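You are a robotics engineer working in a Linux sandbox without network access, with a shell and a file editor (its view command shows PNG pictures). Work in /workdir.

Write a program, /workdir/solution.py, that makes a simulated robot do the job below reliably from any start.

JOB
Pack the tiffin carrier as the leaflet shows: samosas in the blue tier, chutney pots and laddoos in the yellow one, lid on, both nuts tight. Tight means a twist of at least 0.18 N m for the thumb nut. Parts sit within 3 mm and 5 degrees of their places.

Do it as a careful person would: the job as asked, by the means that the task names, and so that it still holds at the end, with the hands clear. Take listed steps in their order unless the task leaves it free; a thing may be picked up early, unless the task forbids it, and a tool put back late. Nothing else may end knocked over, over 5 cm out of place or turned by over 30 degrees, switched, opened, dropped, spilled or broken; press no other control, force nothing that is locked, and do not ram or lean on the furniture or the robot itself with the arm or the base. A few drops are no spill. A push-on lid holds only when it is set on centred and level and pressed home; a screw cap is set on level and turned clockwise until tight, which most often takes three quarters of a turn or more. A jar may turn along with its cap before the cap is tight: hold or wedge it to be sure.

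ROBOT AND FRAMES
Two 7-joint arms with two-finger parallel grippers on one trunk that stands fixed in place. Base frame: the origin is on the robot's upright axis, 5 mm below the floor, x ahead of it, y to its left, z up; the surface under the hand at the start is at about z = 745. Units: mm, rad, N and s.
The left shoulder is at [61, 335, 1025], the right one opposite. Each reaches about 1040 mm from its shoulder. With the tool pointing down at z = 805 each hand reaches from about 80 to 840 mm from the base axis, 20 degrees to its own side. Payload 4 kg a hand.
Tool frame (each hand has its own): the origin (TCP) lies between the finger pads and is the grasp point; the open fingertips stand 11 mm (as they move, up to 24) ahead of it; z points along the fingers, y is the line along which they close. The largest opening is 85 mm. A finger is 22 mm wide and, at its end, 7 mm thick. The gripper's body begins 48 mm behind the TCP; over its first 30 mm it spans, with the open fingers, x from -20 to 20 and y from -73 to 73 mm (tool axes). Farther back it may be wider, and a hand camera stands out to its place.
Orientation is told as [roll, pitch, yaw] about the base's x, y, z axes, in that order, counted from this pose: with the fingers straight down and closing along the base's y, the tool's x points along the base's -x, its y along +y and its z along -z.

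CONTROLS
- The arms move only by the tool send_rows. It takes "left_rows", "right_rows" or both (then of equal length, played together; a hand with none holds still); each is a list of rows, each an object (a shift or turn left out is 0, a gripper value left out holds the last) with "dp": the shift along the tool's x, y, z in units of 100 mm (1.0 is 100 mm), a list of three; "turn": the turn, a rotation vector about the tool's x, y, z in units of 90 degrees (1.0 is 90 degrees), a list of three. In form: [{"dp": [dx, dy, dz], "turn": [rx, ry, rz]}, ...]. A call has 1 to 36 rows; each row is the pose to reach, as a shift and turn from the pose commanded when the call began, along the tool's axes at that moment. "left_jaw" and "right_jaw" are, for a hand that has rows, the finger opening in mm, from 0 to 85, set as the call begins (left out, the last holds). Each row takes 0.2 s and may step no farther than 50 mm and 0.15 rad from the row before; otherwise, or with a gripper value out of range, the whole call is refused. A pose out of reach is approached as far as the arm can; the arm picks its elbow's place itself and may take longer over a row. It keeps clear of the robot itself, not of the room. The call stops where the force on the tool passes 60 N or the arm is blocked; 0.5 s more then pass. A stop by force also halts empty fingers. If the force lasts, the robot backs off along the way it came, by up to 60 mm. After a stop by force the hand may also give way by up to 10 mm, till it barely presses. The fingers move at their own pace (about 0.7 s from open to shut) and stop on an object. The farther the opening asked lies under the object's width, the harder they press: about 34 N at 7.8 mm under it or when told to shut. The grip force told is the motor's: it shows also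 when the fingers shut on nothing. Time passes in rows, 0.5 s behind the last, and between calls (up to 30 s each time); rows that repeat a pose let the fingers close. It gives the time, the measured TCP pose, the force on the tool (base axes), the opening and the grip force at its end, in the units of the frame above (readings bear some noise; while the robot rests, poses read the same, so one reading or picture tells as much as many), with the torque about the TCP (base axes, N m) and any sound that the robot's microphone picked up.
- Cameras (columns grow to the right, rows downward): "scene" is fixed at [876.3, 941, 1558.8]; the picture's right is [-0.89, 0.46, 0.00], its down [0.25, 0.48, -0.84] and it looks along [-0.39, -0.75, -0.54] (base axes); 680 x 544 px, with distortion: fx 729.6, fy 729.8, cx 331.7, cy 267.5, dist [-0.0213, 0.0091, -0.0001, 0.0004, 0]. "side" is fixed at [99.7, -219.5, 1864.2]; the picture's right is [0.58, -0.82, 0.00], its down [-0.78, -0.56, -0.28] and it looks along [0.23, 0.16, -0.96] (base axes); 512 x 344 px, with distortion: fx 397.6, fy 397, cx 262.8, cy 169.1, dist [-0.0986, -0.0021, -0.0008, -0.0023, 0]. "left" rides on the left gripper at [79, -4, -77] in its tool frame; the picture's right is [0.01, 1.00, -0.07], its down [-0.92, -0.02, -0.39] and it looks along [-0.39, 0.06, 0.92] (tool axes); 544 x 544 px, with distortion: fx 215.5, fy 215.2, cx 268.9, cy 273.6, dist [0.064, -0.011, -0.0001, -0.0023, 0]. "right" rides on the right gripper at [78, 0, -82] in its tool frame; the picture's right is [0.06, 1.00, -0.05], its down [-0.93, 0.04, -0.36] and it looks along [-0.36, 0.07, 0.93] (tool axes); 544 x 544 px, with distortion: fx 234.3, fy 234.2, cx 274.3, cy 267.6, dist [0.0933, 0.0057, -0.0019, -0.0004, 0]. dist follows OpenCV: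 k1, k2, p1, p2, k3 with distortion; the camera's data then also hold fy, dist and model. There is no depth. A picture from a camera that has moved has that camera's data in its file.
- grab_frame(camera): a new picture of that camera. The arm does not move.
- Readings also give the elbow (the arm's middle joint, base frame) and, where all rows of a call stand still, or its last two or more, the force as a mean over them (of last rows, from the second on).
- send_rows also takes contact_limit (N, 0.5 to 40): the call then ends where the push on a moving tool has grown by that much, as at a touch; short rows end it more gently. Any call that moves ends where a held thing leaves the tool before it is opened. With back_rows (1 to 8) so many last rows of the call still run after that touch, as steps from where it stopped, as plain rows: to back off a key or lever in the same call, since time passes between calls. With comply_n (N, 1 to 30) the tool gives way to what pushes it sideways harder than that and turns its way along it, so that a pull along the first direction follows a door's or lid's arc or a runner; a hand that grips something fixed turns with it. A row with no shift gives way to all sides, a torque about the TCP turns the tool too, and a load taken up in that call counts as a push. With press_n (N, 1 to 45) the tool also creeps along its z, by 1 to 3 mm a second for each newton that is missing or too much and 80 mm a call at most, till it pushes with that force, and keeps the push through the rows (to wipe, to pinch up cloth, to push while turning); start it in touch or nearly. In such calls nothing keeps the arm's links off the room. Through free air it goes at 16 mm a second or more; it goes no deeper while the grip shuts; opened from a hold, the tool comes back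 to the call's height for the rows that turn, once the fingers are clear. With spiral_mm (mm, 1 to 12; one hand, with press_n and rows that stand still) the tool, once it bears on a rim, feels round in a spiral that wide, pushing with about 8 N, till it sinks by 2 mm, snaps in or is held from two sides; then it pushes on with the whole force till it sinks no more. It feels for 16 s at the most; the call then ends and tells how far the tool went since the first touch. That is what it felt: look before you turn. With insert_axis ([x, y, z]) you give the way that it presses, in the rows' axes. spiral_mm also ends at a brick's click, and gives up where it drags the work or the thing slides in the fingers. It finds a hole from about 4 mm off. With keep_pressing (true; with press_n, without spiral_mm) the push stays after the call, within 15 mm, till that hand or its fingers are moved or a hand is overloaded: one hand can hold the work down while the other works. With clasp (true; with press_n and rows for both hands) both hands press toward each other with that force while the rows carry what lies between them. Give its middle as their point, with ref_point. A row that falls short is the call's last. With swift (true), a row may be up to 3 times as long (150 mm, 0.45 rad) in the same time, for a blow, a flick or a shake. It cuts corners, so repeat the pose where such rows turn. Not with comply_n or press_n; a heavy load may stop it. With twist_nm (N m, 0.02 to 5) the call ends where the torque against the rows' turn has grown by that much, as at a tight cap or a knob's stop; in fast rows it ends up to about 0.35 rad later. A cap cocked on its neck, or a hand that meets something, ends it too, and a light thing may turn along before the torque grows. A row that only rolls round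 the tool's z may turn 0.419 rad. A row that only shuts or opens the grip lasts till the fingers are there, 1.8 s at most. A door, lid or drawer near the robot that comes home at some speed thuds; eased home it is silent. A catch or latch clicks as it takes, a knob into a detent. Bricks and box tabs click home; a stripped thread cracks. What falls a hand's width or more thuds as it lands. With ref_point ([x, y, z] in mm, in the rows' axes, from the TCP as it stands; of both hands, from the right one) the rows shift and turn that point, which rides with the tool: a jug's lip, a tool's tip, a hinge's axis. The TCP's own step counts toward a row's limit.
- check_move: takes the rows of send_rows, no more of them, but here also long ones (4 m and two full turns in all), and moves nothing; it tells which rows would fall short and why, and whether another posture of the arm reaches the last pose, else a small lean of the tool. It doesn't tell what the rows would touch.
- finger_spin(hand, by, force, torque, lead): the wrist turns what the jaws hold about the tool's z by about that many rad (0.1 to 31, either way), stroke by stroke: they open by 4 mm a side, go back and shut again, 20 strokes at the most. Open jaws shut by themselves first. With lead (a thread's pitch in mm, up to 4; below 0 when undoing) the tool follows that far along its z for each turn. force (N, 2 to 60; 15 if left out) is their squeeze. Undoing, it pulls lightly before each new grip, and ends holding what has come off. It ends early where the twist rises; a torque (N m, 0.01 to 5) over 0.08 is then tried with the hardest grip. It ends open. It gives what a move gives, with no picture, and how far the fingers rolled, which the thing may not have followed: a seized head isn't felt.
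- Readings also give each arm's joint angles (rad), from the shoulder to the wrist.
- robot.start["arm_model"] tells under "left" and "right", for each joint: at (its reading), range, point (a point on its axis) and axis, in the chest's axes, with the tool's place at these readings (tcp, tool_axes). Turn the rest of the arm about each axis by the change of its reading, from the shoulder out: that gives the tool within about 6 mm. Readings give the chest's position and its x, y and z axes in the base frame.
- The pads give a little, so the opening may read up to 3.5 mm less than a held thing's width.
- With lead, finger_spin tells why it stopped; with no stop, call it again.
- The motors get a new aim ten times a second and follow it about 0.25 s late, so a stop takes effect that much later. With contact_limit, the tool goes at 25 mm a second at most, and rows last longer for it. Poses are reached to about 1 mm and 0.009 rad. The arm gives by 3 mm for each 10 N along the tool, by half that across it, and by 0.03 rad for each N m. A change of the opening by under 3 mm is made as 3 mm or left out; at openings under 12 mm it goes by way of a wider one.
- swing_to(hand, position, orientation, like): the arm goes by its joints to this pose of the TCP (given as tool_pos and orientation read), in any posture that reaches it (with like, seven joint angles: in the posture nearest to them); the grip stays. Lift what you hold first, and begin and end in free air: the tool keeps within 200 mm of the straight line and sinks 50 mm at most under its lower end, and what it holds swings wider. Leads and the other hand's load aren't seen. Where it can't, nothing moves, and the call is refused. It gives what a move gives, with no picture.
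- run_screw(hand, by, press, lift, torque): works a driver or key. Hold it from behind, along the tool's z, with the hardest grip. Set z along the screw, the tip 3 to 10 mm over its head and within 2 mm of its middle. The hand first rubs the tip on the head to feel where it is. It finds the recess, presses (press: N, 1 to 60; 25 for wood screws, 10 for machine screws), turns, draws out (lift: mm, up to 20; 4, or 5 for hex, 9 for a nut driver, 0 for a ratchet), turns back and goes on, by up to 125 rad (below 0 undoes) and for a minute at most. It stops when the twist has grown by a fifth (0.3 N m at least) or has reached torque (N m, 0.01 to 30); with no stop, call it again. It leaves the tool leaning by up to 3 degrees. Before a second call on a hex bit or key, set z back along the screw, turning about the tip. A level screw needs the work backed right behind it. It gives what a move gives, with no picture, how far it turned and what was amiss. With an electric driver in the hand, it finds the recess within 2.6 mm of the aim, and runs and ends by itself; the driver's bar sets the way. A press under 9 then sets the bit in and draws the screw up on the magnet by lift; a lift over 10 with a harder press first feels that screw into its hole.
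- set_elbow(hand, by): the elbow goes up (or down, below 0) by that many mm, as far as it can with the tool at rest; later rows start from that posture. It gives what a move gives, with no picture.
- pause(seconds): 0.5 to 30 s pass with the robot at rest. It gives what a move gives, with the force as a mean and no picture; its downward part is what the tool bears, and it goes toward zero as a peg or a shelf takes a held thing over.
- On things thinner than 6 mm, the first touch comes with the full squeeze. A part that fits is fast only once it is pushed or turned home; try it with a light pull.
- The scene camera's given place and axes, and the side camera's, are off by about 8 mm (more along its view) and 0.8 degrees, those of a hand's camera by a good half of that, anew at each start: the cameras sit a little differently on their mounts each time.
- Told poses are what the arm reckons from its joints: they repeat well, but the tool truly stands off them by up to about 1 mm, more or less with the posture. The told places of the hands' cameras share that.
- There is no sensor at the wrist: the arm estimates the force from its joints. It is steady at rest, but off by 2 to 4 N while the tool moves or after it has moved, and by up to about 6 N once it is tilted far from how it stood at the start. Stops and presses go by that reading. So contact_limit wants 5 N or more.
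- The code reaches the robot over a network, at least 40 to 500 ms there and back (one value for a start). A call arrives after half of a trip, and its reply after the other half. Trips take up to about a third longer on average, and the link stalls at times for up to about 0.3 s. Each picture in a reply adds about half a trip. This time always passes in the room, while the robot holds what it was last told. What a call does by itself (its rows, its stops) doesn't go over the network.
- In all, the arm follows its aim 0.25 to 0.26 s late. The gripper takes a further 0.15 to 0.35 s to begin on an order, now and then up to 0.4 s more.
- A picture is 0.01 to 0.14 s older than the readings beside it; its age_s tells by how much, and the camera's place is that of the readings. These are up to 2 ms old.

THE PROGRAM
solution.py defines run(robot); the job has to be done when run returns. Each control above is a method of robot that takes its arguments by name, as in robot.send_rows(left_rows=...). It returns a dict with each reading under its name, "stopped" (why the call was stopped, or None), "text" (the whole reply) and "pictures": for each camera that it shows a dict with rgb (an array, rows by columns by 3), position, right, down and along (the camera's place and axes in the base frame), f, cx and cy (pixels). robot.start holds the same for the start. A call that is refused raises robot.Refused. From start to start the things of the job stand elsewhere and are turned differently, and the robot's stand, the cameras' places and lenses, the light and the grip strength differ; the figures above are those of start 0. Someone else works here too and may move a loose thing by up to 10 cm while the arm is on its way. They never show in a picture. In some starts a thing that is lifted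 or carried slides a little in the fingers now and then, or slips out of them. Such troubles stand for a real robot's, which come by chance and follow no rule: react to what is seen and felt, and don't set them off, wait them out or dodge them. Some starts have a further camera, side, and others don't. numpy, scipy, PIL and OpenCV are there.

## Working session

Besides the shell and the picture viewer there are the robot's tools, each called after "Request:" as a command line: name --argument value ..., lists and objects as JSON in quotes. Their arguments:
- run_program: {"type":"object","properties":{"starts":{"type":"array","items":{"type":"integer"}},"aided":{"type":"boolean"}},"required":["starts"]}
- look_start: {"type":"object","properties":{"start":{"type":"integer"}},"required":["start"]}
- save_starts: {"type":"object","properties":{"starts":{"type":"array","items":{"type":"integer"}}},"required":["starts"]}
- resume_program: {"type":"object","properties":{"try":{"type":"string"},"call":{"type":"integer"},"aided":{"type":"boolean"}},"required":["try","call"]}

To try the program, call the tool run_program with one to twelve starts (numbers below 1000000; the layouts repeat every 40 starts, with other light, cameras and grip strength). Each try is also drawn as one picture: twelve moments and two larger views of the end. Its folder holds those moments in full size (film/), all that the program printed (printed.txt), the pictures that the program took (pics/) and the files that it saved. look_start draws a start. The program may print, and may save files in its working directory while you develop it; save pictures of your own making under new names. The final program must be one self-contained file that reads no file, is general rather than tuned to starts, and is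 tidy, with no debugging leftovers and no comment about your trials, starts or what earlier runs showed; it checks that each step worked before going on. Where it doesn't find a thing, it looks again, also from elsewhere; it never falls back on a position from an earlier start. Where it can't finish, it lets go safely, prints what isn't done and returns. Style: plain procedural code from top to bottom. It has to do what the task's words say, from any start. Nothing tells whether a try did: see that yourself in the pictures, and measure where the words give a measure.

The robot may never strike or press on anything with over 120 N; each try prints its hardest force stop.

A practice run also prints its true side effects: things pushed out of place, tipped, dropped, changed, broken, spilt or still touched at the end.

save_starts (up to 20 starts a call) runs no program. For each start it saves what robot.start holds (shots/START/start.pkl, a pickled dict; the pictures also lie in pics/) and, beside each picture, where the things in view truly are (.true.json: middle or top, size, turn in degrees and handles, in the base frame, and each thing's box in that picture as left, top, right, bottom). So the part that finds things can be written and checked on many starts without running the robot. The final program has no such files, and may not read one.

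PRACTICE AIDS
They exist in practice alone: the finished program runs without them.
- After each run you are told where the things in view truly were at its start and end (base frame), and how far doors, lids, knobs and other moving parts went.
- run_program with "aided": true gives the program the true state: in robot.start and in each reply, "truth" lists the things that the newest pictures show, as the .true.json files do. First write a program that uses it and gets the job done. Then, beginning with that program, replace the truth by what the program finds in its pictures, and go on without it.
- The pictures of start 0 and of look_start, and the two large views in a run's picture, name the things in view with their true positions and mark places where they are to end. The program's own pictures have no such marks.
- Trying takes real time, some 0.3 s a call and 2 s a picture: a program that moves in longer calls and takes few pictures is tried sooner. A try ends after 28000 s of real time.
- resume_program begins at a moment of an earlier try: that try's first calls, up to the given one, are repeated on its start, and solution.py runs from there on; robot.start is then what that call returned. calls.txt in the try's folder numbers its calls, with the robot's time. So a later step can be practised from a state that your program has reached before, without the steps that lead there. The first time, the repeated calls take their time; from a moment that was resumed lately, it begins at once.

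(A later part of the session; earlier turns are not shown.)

```bash
cd /workdir && wc -l src/*.py && cat mk.sh lg.sh fl.sh && cat src/a_head.py src/b_shapes.py
```

```text
   68 src/a_head.py
  136 src/b_shapes.py
  333 src/c_vision.py
  280 src/d_motion.py
  208 src/e_plan.py
  411 src/f_job.py
   85 src/z_debug.py
 1521 total
#!/bin/sh
cd /workdir
if [ "$1" = final ]; then cat src/[a-y]_*.py > solution.py; else cat src/[a-y]_*.py $1 src/z_debug.py > solution.py; fi
python3 -m py_compile solution.py
#!/bin/sh
# lg.sh run from to
awk -v a=${2:-0} -v b=${3:-99999} '$1+0>=a && $1+0<=b' runs/$1*/log.txt | grep -vE 'locate_carrier.*= True|>put_into|>pick_up|(pick_up|put_into_carrier|feel_in|pack) = True|locate (blue|yellow|frame|lid).*P E.*True|locate (blue|yellow|frame|lid).*P \[.*True' | sed -e 's/\[ */[/g; s/  */ /g; s/stopped in row/STOP/; s/the force on the tool changed.*/contact/' | uniq | cut -c1-${4:-170}
#!/bin/sh
./lg.sh $1 $2 $3 400 | sed -e "s/{'\(left\|right\)_jaw': \([0-9.]*\)} \[[^]]*\] F \[[^]]*\] T [-0-9.]*/jaw \2/; s/^\([0-9]*\) [0-9]* /\1 /; s/{'contact_limit': \([0-9]*\)}/lim\1/; s/; the commanded.*//" | cut -c1-${4:-150}
"""Packs the tiffin carrier: blue tier, samosas, yellow tier, pots, laddoos, lid, nuts.

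Lengths are in mm and angles in rad. The parts' shapes are given at a nominal size; their true
size, their places and the height of the board are measured with the hand cameras.
A thing's pose is the middle of its underside (p) and its axes (R).
"""
from types import SimpleNamespace

import cv2
import numpy as np
from scipy.spatial.transform import Rotation

HANDS = ("left", "right")
SIDE = {"left": 1, "right": -1}
OTHER = {"left": "right", "right": "left"}
SHOULDER = {hand: np.array([60.0, 330.0 * SIDE[hand], 1025.0]) for hand in HANDS}
UP = np.array([0.0, 0.0, 1.0])
FINGERS_DOWN = np.diag([-1.0, 1.0, -1.0])
CAMERA_MOUNT = np.array([80.0, 0.0, -79.0])
UPPER_ARM, FOREARM, HAND_LENGTH = 421.0, 314.0, 309.5

state = SimpleNamespace()


# ---------------------------------------------------------------- geometry

def norm(v):
    return np.linalg.norm(v, axis=-1)


def heading(angle):
    return np.array([np.cos(angle), np.sin(angle), 0.0])


def bearing(v):
    return np.arctan2(v[1], v[0])


def wrap(angle, period=2 * np.pi):
    return (angle + period / 2) % period - period / 2


def rotation(vector):
    return cv2.Rodrigues(np.asarray(vector, float))[0]


def rotation_vector(R):
    return Rotation.from_matrix(R).as_rotvec()


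def spin(angle):
    return rotation(angle * UP)


def lean_of(axis):
    """The rotation vector that tips the vertical onto this axis."""
    return heading(bearing(axis) + np.pi / 2) * np.arctan2(norm(axis[:2]), axis[2])


def tool_axes(yaw, lean=(0, 0, 0)):
    """The axes of a tool that points down, leans by a rotation vector and is then turned by yaw."""
    return spin(yaw) @ rotation(lean) @ FINGERS_DOWN


def yaw_and_lean(R):
    lean = lean_of(-R[:, 2])
    yaw = bearing(rotation(-lean) @ -R[:, 0])
    return yaw, spin(-yaw) @ lean


# ---------------------------------------------------------------- the parts' shapes

ROD_SPAN, ROD_TOP = 86.0, 105.6
TIER_RADIUS, TIER_INSIDE, TIER_HEIGHT, TIER_FLOOR, DIVIDER_TOP = 75.4, 71.6, 39.8, 4.1, 16.6
QUARTER_RADIUS = {"samosa": 42.2, "pot": 43.35, "laddoo": 43.0}
SEAT = {"frame": 0.0, "blue": 7.2, "yellow": 47.0, "lid": 86.7, "nut": 92.4}
EAR_UNDERSIDE = {"blue": 28.2, "yellow": 28.2, "lid": 0.0}
COUNT = {"blue": 1, "yellow": 1, "lid": 1, "frame": 1, "pot": 2, "samosa": 4, "laddoo": 2, "nut": 2}
TIERS = ("blue", "yellow")
SOFT = ("samosa", "laddoo")
DELICATE = SOFT + ("pot",)
SMALL = ("samosa", "pot", "laddoo", "nut")
LARGE = ("blue", "yellow", "lid", "frame")

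WARM = np.array([0.7, 0.3, -1.0], np.float32)
GREEN = np.array([-1.6, 2.0, -0.4], np.float32)
BLUE = np.array([-1.0, 0.0, 1.0], np.float32)
BRASS = np.array([0.7, 0.3, -0.75], np.float32)
DARK = np.full(3, -0.6, np.float32)


def lathe(profile, x=0.0, y=0.0, sides=36):
    a = np.arange(sides) * 2 * np.pi / sides
    return np.vstack([np.c_[x + r * np.cos(a), y + r * np.sin(a), np.full(sides, z)] for r, z in profile])


def box(x, y, z):
    return np.array([[a, b, c] for a in x for b in y for c in z], float)


def tier_shape(colour, rings):
    parts = [(lathe([(TIER_RADIUS, 1), (TIER_RADIUS, TIER_HEIGHT)], sides=90), colour),
             (box((-70, 70), (-1.8, 1.8), (TIER_FLOOR, DIVIDER_TOP)), -colour),
             (box((-1.8, 1.8), (-70, 70), (TIER_FLOOR, DIVIDER_TOP)), -colour)]
    surface = [lathe([(TIER_RADIUS, TIER_HEIGHT), (TIER_INSIDE, TIER_HEIGHT)], sides=72),
               np.linspace([-70, 0, DIVIDER_TOP], [70, 0, DIVIDER_TOP], 36),
               np.linspace([0, -70, DIVIDER_TOP], [0, 70, DIVIDER_TOP], 36)]
    for side in (-1, 1):
        ear = lathe([(11.3, 37.8)], side * ROD_SPAN)
        parts += [(ear, None), (lathe([(3.5, 37.8)], side * ROD_SPAN), None)]
        surface.append(ear[::3])
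        if rings:
            parts.append((lathe([(23.8, TIER_FLOOR), (23.8, 13)], side * 30.65, side * 30.65), -colour))
    return SimpleNamespace(parts=parts, surface=np.vstack(surface), radius=TIER_RADIUS, height=TIER_HEIGHT,
                           waist=25.0, period=np.pi)


def frame_shape():
    parts = [(lathe([(75.5, SEAT["blue"])], sides=90), None)]
    surface = [parts[0][0]]
    for side in (-1, 1):
        x = side * ROD_SPAN
        parts += [(box((side * 75, side * 96), (-9.6, 9.6), (SEAT["blue"],)), None),
                  (lathe([(2.7, SEAT["blue"]), (2.7, ROD_TOP)], x, sides=18), None)]
        surface += [parts[-2][0], lathe([(2.9, z) for z in (30, 55, 80, ROD_TOP)], x, sides=6)]
    return SimpleNamespace(parts=parts, surface=np.vstack(surface), radius=75.5, height=SEAT["blue"],
                           waist=SEAT["blue"], period=np.pi)


def lid_shape():
    handle = lathe([(6.35, -22.65), (6.35, 22.65)], sides=18)[:, [0, 2, 1]] + 32.3 * UP
    parts = [(lathe([(75.2, 5.65)], sides=90), None), (handle, DARK)]
    surface = [parts[0][0], box((-5, 5), np.linspace(-34, 34, 9), (38,))]
    for side in (-1, 1):
        ear = lathe([(11.3, 5.65)], side * ROD_SPAN)
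        parts += [(ear, None), (lathe([(3.5, 5.65)], side * ROD_SPAN), None)]
        surface.append(ear[::3])
    return SimpleNamespace(parts=parts, surface=np.vstack(surface), radius=75.2, height=5.65, waist=5.65,
                           period=np.pi)


def samosa_shape():
    layers = [np.vstack([lathe([(r, z)], *core * heading(a)[:2], sides=18) for a in np.radians([0, 120, 240])])
              for core, r, z in ((17.5, 1.7, 0), (22.5, 5.1, 8.7), (22.5, 5.1, 12.0), (17.5, 1.7, 20.7))]
    corners = np.linspace(layers[2][::3], layers[3][::3], 5).reshape(-1, 3)
    surface = np.vstack([corners, lathe([(16.5, 12), (10, 20.7)], sides=6)])
    return SimpleNamespace(parts=[(np.vstack(layers), WARM)], surface=surface, radius=20.0, height=20.7,
                           waist=10.4, period=2 * np.pi / 3)


def round_shape(profile, colour, waist):
    return SimpleNamespace(parts=[(lathe(profile), colour)], surface=lathe(profile, sides=14),
                           radius=max(profile)[0], height=profile[-1][1], waist=waist, period=0.0)


def nut_shape():
    shape = round_shape([(12.8, 0), (12.8, 14)], BRASS, 12.0)
    shape.parts = [(lathe([(12.8, 14)]), BRASS), (lathe([(2.9, 14)]), DARK)]
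    return shape


# parts: convex pieces whose outlines show in pictures, each with the colour that marks its inside;
# surface: points that the gripper has to keep clear of; period: the turn after which it looks alike.
SHAPES = {
    "blue": tier_shape(BLUE, rings=False),
    "yellow": tier_shape(WARM, rings=True),
    "frame": frame_shape(),
    "lid": lid_shape(),
    "samosa": samosa_shape(),
    "pot": round_shape([(18.4, 0), (19.4, 2), (20.7, 26), (20.7, 30.2), (19.6, 31.4)], GREEN, 18.0),
    "laddoo": round_shape([(10, 0), (14.9, 4.4), (17.6, 13.6), (16, 22), (9, 29.3), (1, 30.8)], WARM, 14.5),
    "nut": nut_shape(),
}


def make_thing(kind, p, R):
    return SimpleNamespace(kind=kind, p=np.array(p, float), R=np.array(R, float), score=0.0, packed=False)


def at(thing, local):
    """Points of a thing's nominal shape in the base frame."""
    return thing.p + state.scale * np.asarray(local, float) @ thing.R.T


def middle(thing):
    return at(thing, SHAPES[thing.kind].waist * UP)


def tilt(thing):
    return norm(lean_of(thing.R[:, 2]))


def apart(p, q):
    """The distance as seen from above."""
    return norm((p - q)[..., :2])


def the(kind):
    return next(t for t in state.things if t.kind == kind)


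def fingertip(opening):
    """How far the fingertips stand ahead of the TCP."""
    return np.interp(opening, [12, 26, 36, 45, 55, 70, 85], [24, 23.6, 22.8, 21.7, 19.8, 15.9, 10.7])
```

```bash
cd /workdir && cat src/f_job.py
```

```text
# ---------------------------------------------------------------- taking and setting down

TWO_VIEWS = ((0.1, -0.28), (0.1, 0.28))


def holds(hand, grip):
    """Whether the thing is in the hand: a firm grip is felt, a light one is checked in a picture."""
    if grip.name not in DELICATE:
        return squeeze(hand) > 3 and max(1.5, grip.width - 6) < opening(hand) < grip.width + 6
    fit_in_hand(hand, [picture(hand)])
    return state.held.score > 0.4


def close_gently(hand, width, steps):
    """Closes a little farther with each of the steps (mm under the width) until the fingers just bear.

    Asked for a millimetre less than a thing's width, the jaws would press hard enough to crush it.
    """
    for number, step in enumerate(steps):
        set_jaw(hand, width - step + 3.4)
        set_jaw(hand, width - step)
        forces = []
        for _ in range(3):
            send(hand, [state.aim[hand]])
            forces.append(squeeze(hand))
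        if np.mean(forces) > max(0.9 - 0.3 * number, 0.35):
            return True
    return False


def close_on(hand, grip):
    """Shuts the jaws, as hard as the thing bears. Tells whether they met it."""
    if grip.name in DELICATE:
        return close_gently(hand, grip.width, np.arange(0.35, 2, 0.25))
    set_jaw(hand, grip.width - 4 if grip.name == "nut" else 0)
    return holds(hand, grip)


def pick_up(thing, way):
    """Looks at a thing once more and takes it. Tells whether it is in the hand."""
    hand, grip = way.hand, way.grip
    local_p, local_R = (grip.p - middle(thing)) @ thing.R, thing.R.T @ grip.R
    sides = sorted((-0.42, 0.42), key=lambda s: abs(apart(view_place(thing.p, grip.R, 0.05, s), SHOULDER[hand]) - 450))
    slopes = [(0.1, 0.6 * s) for s in sides] if thing.kind in LARGE else [(0.05, sides[0])]
    pics = pictures_of(hand, middle(thing), slopes, grip.R)
    above = grip.p - grip.R[:, 2] * (75 if thing.kind == "frame" else 55)
    if not travel(hand, above, grip.R, grip.take):
        return False
    pics.append(picture(hand))
    if not locate(thing, pics) or agreement(thing, pics[-1:], 2) < 0.4:
        if not locate(thing, pics[-1:]) and not locate(thing, look_round(hand, thing.p)):
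            forget(thing)
        return False
    check_neighbours(thing, pics)
    p, R = middle(thing) + thing.R @ local_p, thing.R @ local_R
    if norm(p - grip.p) > 6 or norm(rotation_vector(R @ grip.R.T)) > 0.09 or clearance(p, R, grip.width, grip.take, obstacles(thing, p)) < -1:
        return False
    move(hand, p - 32 * R[:, 2], R)
    if move(hand, p, step=3.5, contact_limit=6):
        blocked = norm(measured(hand)[0] - p) > 4
        move_by(hand, -R[:, 2] * (40 if blocked else 1.5))
        if blocked:
            return False
    if close_on(hand, grip):
        p1, R1 = measured(hand)
        offset = (p - p1) @ R1 * [0 if grip.name == "cross" else 1, 0, 1]
        state.held, state.in_hand = thing, ((thing.p - p) @ R + offset, R.T @ thing.R)
        move_by(hand, 30 * UP, step=8)
        return still_held(hand, grip)
    set_jaw(hand, grip.take)
    move_by(hand, -R[:, 2] * 40)
    return False


def look_round(hand, p):
    """Wide pictures of the surroundings of a place."""
    pics = []
    for amount in (1.5, 3.0, 4.5):
        outward = (p - SHOULDER[hand]) * [1, 1, 0]
        q = SHOULDER[hand] + outward * np.clip(norm(outward), 260, 620) / norm(outward)
        q[2] = cruise_height() + 50
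        if travel(hand, q, wound(hand, q, amount)):
            pics.append(picture(hand))
    return pics


def still_held(hand, grip):
    """Whether the thing is still in the hand. If it has slipped out, looks for it on the board below."""
    thing = state.held
    p, R = follow_hand(hand)
    if holds(hand, grip):
        return True
    state.held = None
    move(hand, np.r_[p[:2], max(p[2], cruise_height())], jaw=grip.take)
    thing.p[2] = state.board
    if not locate(thing, look_round(hand, thing.p)):
        forget(thing)
    return False


def fit_in_hand(hand, pics):
    """Measures how the held thing sits in the fingers; the last picture is from the present pose."""
    thing = state.held
    p, R = follow_hand(hand)
    views = [SimpleNamespace(**{**vars(pics[-1]), "image": pic.image}) for pic in pics]
    steady, slid = (make_thing(thing.kind, thing.p, thing.R) for _ in range(2))
    fit([steady], views, (2.5, 1.5, 1, 1), shift=(1, 1, 0.1), tipping=0.02 if thing.kind in LARGE else 1e-4, turning=0.02)
    fit([slid], views, (10, 7, 4, 2.5, 1.5, 1), shift=(5, 5, 1), tipping=1e-4 if thing.kind == "laddoo" else 0.03, turning=0.1)
    steady.score, slid.score = (agreement(t, views, 0.8) for t in (steady, slid))
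    best = slid if slid.score > steady.score + 0.15 else steady
    thing.p, thing.R, thing.score = best.p, best.R, best.score
    state.in_hand = (thing.p - p) @ R, R.T @ thing.R
    return best is steady


def follow_hand(hand):
    """Updates the held thing's pose from the tool's, which it gives."""
    p, R = measured(hand)
    state.held.p, state.held.R = p + R @ state.in_hand[0], R @ state.in_hand[1]
    return p, R


def tool_at_place(way):
    """The tool's pose that has the held thing in its place."""
    offset, axes = state.in_hand
    place, R = way.place, way.R
    lean = lean_of(R @ axes[:, 2])
    if norm(lean) < 0.4:
        R = rotation(-lean) @ R
    if place.yaw is not None:
        R = spin(wrap(bearing(place.anchor.R[:, 0]) + place.yaw - bearing(R @ axes[:, 0]), SHAPES[state.held.kind].period)) @ R
    placed = make_thing(state.held.kind, at(place.anchor, place.local), R @ axes)
    return placed.p - R @ offset + (placed.p[2] - lowest(placed)) * UP, R


def let_go(hand, grip):
    p, R = follow_hand(hand)
    state.held = None
    set_jaw(hand, grip.release)
    move_by(hand, -R[:, 2] * 24, step=8)


def set_down(way):
    """Sets the held thing on the board. Tells whether it was held until then."""
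    hand, thing = way.hand, state.held
    p, R = tool_at_place(way)
    if not travel(hand, p + 45 * UP, R) and holds(hand, way.grip):
        travel(hand, p + 45 * UP, R)
    if not still_held(hand, way.grip):
        return False
    fit_in_hand(hand, [picture(hand)])
    p, R = tool_at_place(way)
    if not move(hand, p + 4 * UP, R, step=5, contact_limit=7):
        move(hand, p, step=1, contact_limit=5)
    let_go(hand, way.grip)
    return locate(thing, pictures_of(hand, middle(thing), TWO_VIEWS))


def height_above(hand, p):
    return measured(hand)[0][2] - p[2]


def feel_in(way, p, R, entry):
    """Lowers a part over the rods, or a pot into its ring, trying round about where it rests on top.

    entry is how far above its place it would come to rest then. Tells whether it went in.
    """
    hand = way.hand
    lever = ROD_SPAN if state.held.kind in LARGE else 0.0
    for attempt in range(14):
        offset = 0.8 * np.sqrt(attempt) * heading(2.4 * attempt)
        twist = 0.006 * (0, 0, 1, -1)[attempt % 4] * (attempt > 5)
        settle(hand, p + offset + (entry + 4) * UP, spin(twist) @ R, lever)
        move_by(hand, -(height_above(hand, p) - entry + 5) * UP, step=1, contact_limit=5)
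        if not holds(hand, way.grip):
            return False
        if height_above(hand, p) < entry - 3.2:
            if entry > 12:
                move_by(hand, -(height_above(hand, p) - 4) * UP, step=3, contact_limit=9)
            move_by(hand, -(height_above(hand, p) + 1.5) * UP, step=1, contact_limit=6)
            if height_above(hand, p) < 2.5:
                return True
        move_by(hand, (entry + 5 - height_above(hand, p)) * UP, step=6)
    return False


def put_into_carrier(way):
    """Brings the held thing to its place in the carrier. Tells whether it was let go there."""
    hand, thing = way.hand, state.held
    top = state.stack[-1]
    large = thing.kind in LARGE
    pics = pictures_of(hand, middle(top), [(-0.2, 0)] if large else TWO_VIEWS, way.R)
    if not still_held(hand, way.grip) or not pics:
        return False
    fit_in_hand(hand, pics)
    blank_out(pics[-1], at(thing, np.vstack([SHAPES[thing.kind].parts[0][0], SHAPES[thing.kind].surface]) * [1.03, 1.03, 1]))
    for pic in pics:
        pic.free = pics[-1].free
    if not (agreement(top, pics, 2, details=False) > 0.4 if large else locate_carrier(pics)):
        state.carrier_lost = True
        return False
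    entry = state.scale * {"samosa": 13, "laddoo": 13, "pot": 8.9, "nut": 8.7}.get(
        thing.kind, ROD_TOP - SEAT.get(thing.kind, 0) - EAR_UNDERSIDE.get(thing.kind, 0))
    p, R = tool_at_place(way)
    there = travel(hand, p + (entry + 12) * UP, R)
    if not still_held(hand, way.grip) or not there:
        return False
    p, R = tool_at_place(way)
    if thing.kind in DELICATE:
        p = p + min(drop_height(p, R, way.grip, obstacles(thing, p)), 14) * UP
        settle(hand, p + 11 * UP, R, 20)
        move_by(hand, -height_above(hand, p) * UP, step=1.5, contact_limit=5)
    elif not feel_in(way, p, R, entry):
        still_held(hand, way.grip)
        return False
    let_go(hand, way.grip)
    return True


def nudge(thing, place):
    """Slides food that lies in its quarter into its exact place. Tells whether it is there."""
    way = plan_nudge(thing, place)
    if way is None or not travel(way.hand, way.p + 30 * UP, way.R, way.width + 6):
        return False
    hand = way.hand
    if agreement(thing, [picture(hand)], 2) > 0.4:
        settle(hand, way.p + 9 * UP, way.R, 20)
        if not move_by(hand, -height_above(hand, way.p) * UP, step=1.5, contact_limit=5):
            close_gently(hand, way.width, np.arange(0, 8, 0.6))
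            for gain in (1.0, 0.8, 0.6):
                move(hand, state.aim[hand][0] + gain * (way.goal - measured(hand)[0]), way.goal_R, step=1)
            set_jaw(hand, opening(hand) + 4)
        move_by(hand, 24 * UP, step=6)
    inspect(hand, thing.kind)
    return thing.packed


def shift_aside(thing, places):
    """Moves a thing to one of these places on the board. Tells whether it is there."""
    way = plan(thing, places)
    return way is not None and pick_up(thing, way) and set_down(way)


# ---------------------------------------------------------------- the steps of the job

def places_for(kind):
    """Where the leaflet shows such things."""
    if kind in LARGE:
        return [make_place(the("frame"), SEAT[kind] * UP, yaw=0.0)]
    if kind == "nut":
        return [make_place(the("frame"), (side * ROD_SPAN, 0, SEAT["nut"] + 4.5)) for side in (-1, 1)]
    angles = np.radians({"samosa": (45, 135, 225, 315), "pot": (45, 225), "laddoo": (135, 315)}[kind])
    points = [QUARTER_RADIUS[kind] * heading(a) + TIER_FLOOR * UP for a in angles]
    if kind == "samosa":
        return [make_place(the("blue"), p, yaw=a) for p, a in zip(points, angles)]
    return [make_place(the("yellow"), p, closing=a + np.pi / 2) for p, a in zip(points, angles)]


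def off_place(thing, place):
    return norm(thing.p - at(place.anchor, place.local))


def sits_in(thing, place):
    """Whether a thing is in its place, within the job's limits less a margin for measuring."""
    error = thing.p - at(place.anchor, place.local)
    turn = 0 if place.yaw is None else wrap(bearing(thing.R[:, 0]) - bearing(place.anchor.R[:, 0]) - place.yaw,
                                            SHAPES[thing.kind].period)
    share = min(0.6 + 0.1 * (state.setbacks + thing.packed), 1.0)
    height = 6 if thing.kind == "nut" else 3.5
    return norm(error[:2]) < 3 * share and abs(error[2]) < height and max(abs(turn), 0.7 * tilt(thing)) < np.radians(5) * share


def look_at_carrier(hand, R=None):
    """Takes close pictures of the carrier and finds it in them; searches if it is gone. Gives the pictures."""
    for attempt in range(3):
        before = state.stack[-1].p
        pics = pictures_of(hand, middle(state.stack[-1]), TWO_VIEWS, R)
        if locate_carrier(pics):
            if apart(before, state.stack[-1].p) < 15:
                state.carrier_lost = False
                return pics
        elif not locate_carrier(look_round(hand, before)):
            locate_carrier(survey("left") + survey("right"))
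    return []


def inspect(hand, kind):
    """Looks into the carrier and notes which things of a kind sit in their places."""
    near = [t for t in state.things if t.kind == kind and apart(t.p, the("frame").p) < 100]
    if kind in LARGE:
        for part in near:
            pics = pictures_of(hand, middle(part), TWO_VIEWS)
            frame = make_thing("frame", the("frame").p, the("frame").R)
            if locate(part, pics):
                frame.p[:2], frame.R = part.p[:2], spin(bearing(part.R[:, 0]))
                if apart(frame.p, the("frame").p) < 8 and sits_in(part, make_place(frame, SEAT[kind] * UP, 0.0)):
                    part.packed, part.R = True, frame.R
                    state.stack.append(part)
                    locate_carrier(pics)
        return
    pics = look_at_carrier(hand)
    for thing in near:
        if kind in SOFT and not thing.packed:
            thing.p[2] = at(state.stack[-1], TIER_FLOOR * UP)[2]
        if locate(thing, pics):
            thing.packed = any(sits_in(thing, place) for place in places_for(kind))


def pack(kind):
    """Puts all things of a kind into their places. Tells whether they are there."""
    state.setbacks = 0
    for _ in range(3 * COUNT[kind] + 12):
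        if state.carrier_lost:
            look_at_carrier(min(HANDS, key=lambda h: apart(SHOULDER[h], the("frame").p)))
        packed = [t for t in state.things if t.kind == kind and t.packed]
        loose = [t for t in state.things if t.kind == kind and not t.packed]
        if len(packed) == COUNT[kind]:
            return True
        if not loose:
            if not search(kind) and missing(kind) + len(packed) == COUNT[kind]:
                return False
            continue
        loose.sort(key=lambda t: apart(t.p, the("frame").p))
        thing = loose[state.setbacks // 4 % len(loose)]
        others = [t for t in packed + loose if t is not thing]
        places = [place for place in places_for(kind) if all(off_place(t, place) > 25 for t in others)]
        nearest = min(places, key=lambda place: off_place(thing, place))
        way = plan(thing, places) if tilt(thing) < 0.08 else None
        if kind in SOFT and off_place(thing, nearest) < 9:
            done = nudge(thing, nearest)
        elif way is None:
            done = shift_aside(thing, free_spots(thing))
        else:
            done = carry_in(thing, way)
        state.setbacks = 0 if done else state.setbacks + 1
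    return False


def carry_in(thing, way):
    """Takes a thing, puts it into the carrier and checks it there. If it won't go in, sets it down again."""
    if thing.kind in LARGE and not look_at_carrier(way.hand, way.R):
        return False
    origin = thing.p.copy()
    if not pick_up(thing, way):
        return False
    if put_into_carrier(way):
        inspect(way.hand, thing.kind)
    elif state.held is not None:
        way.place, way.R = make_place(make_thing("board", origin, np.eye(3)), (0, 0, 0)), way.grip.R
        set_down(way)
    return thing.packed


def handy(frame, limit):
    """Whether both hands reach all over the frame, and each has a rod on its own side."""
    rods = sorted(at(frame, [(-ROD_SPAN, 0, 0), (ROD_SPAN, 0, 0)]), key=lambda p: -p[1])
    return (stretch(frame.p) < limit and abs(frame.R[0, 0]) < 0.6
            and all(apart(rod, SHOULDER[hand]) < limit + 25 for rod, hand in zip(rods, HANDS)))


def in_the_way(frame):
    """The things that a frame in this pose, with the tiers on it, would touch or nearly touch."""
    edge = at(frame, np.vstack([lathe([(TIER_RADIUS, 0), (45, 0), (15, 0)], sides=24), box((-97, 97), (-9, 9), (0,))]))
    return [t for t in state.things if t.kind != "frame" and apart(t.p, frame.p) < 230 and distance_to(t, edge).min() < 10]


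def set_up_frame():
    """Makes sure that the frame stands where both hands can work on it; moves it no more than it must."""
    state.setbacks = 0
    for _ in range(12):
        if missing("frame") and not search("frame"):
            return False
        frame = the("frame")
        if handy(frame, 655):
            frame.packed = True
            state.stack = [frame]
            return True
        yaw = bearing(frame.R[:, 0])
        least = np.clip(wrap(yaw - np.pi / 2, np.pi), -0.5, 0.5)
        options = [make_thing("frame", p, spin(np.pi / 2 + a)) for p in board_grid(20) for a in (least, -0.5, 0, 0.5)]
        options = [(goal, in_the_way(goal)) for goal in options if handy(goal, 642)]
        if not options:
            return False
        goal, blockers = min(options, key=lambda o: apart(o[0].p, frame.p) + 30 * abs(wrap(bearing(o[0].R[:, 0]) - yaw, np.pi))
                             + sum(500 if t.kind in LARGE else 70 for t in o[1]))
        if blockers:
            thing = blockers[state.setbacks % len(blockers)]
            done = shift_aside(thing, free_spots(thing, [goal]))
        else:
            done = shift_aside(frame, [spot_on_board(goal.p, bearing(goal.R[:, 0]))])
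        state.setbacks = 0 if done else state.setbacks + 1
    return False


def run(robot):
    state.__dict__.clear()
    state.__dict__.update(robot=robot, reading=robot.start, resting=set(), white={}, scale=1.02, board=750.0,
                          correction={hand: np.zeros((4, 3)) for hand in HANDS}, things=[], stack=[], held=None,
                          setbacks=0, carrier_lost=False, random=np.random.default_rng(0))
    state.aim = {hand: measured(hand) for hand in HANDS}
    first_look()
    state.back = max(t.p[0] for t in state.things) + 45
    if set_up_frame():
        for kind in ("blue", "samosa", "yellow", "pot", "laddoo", "lid", "nut"):
            if not pack(kind):
                print("not done", kind)
                break
    for hand in HANDS:
        park(hand)
```

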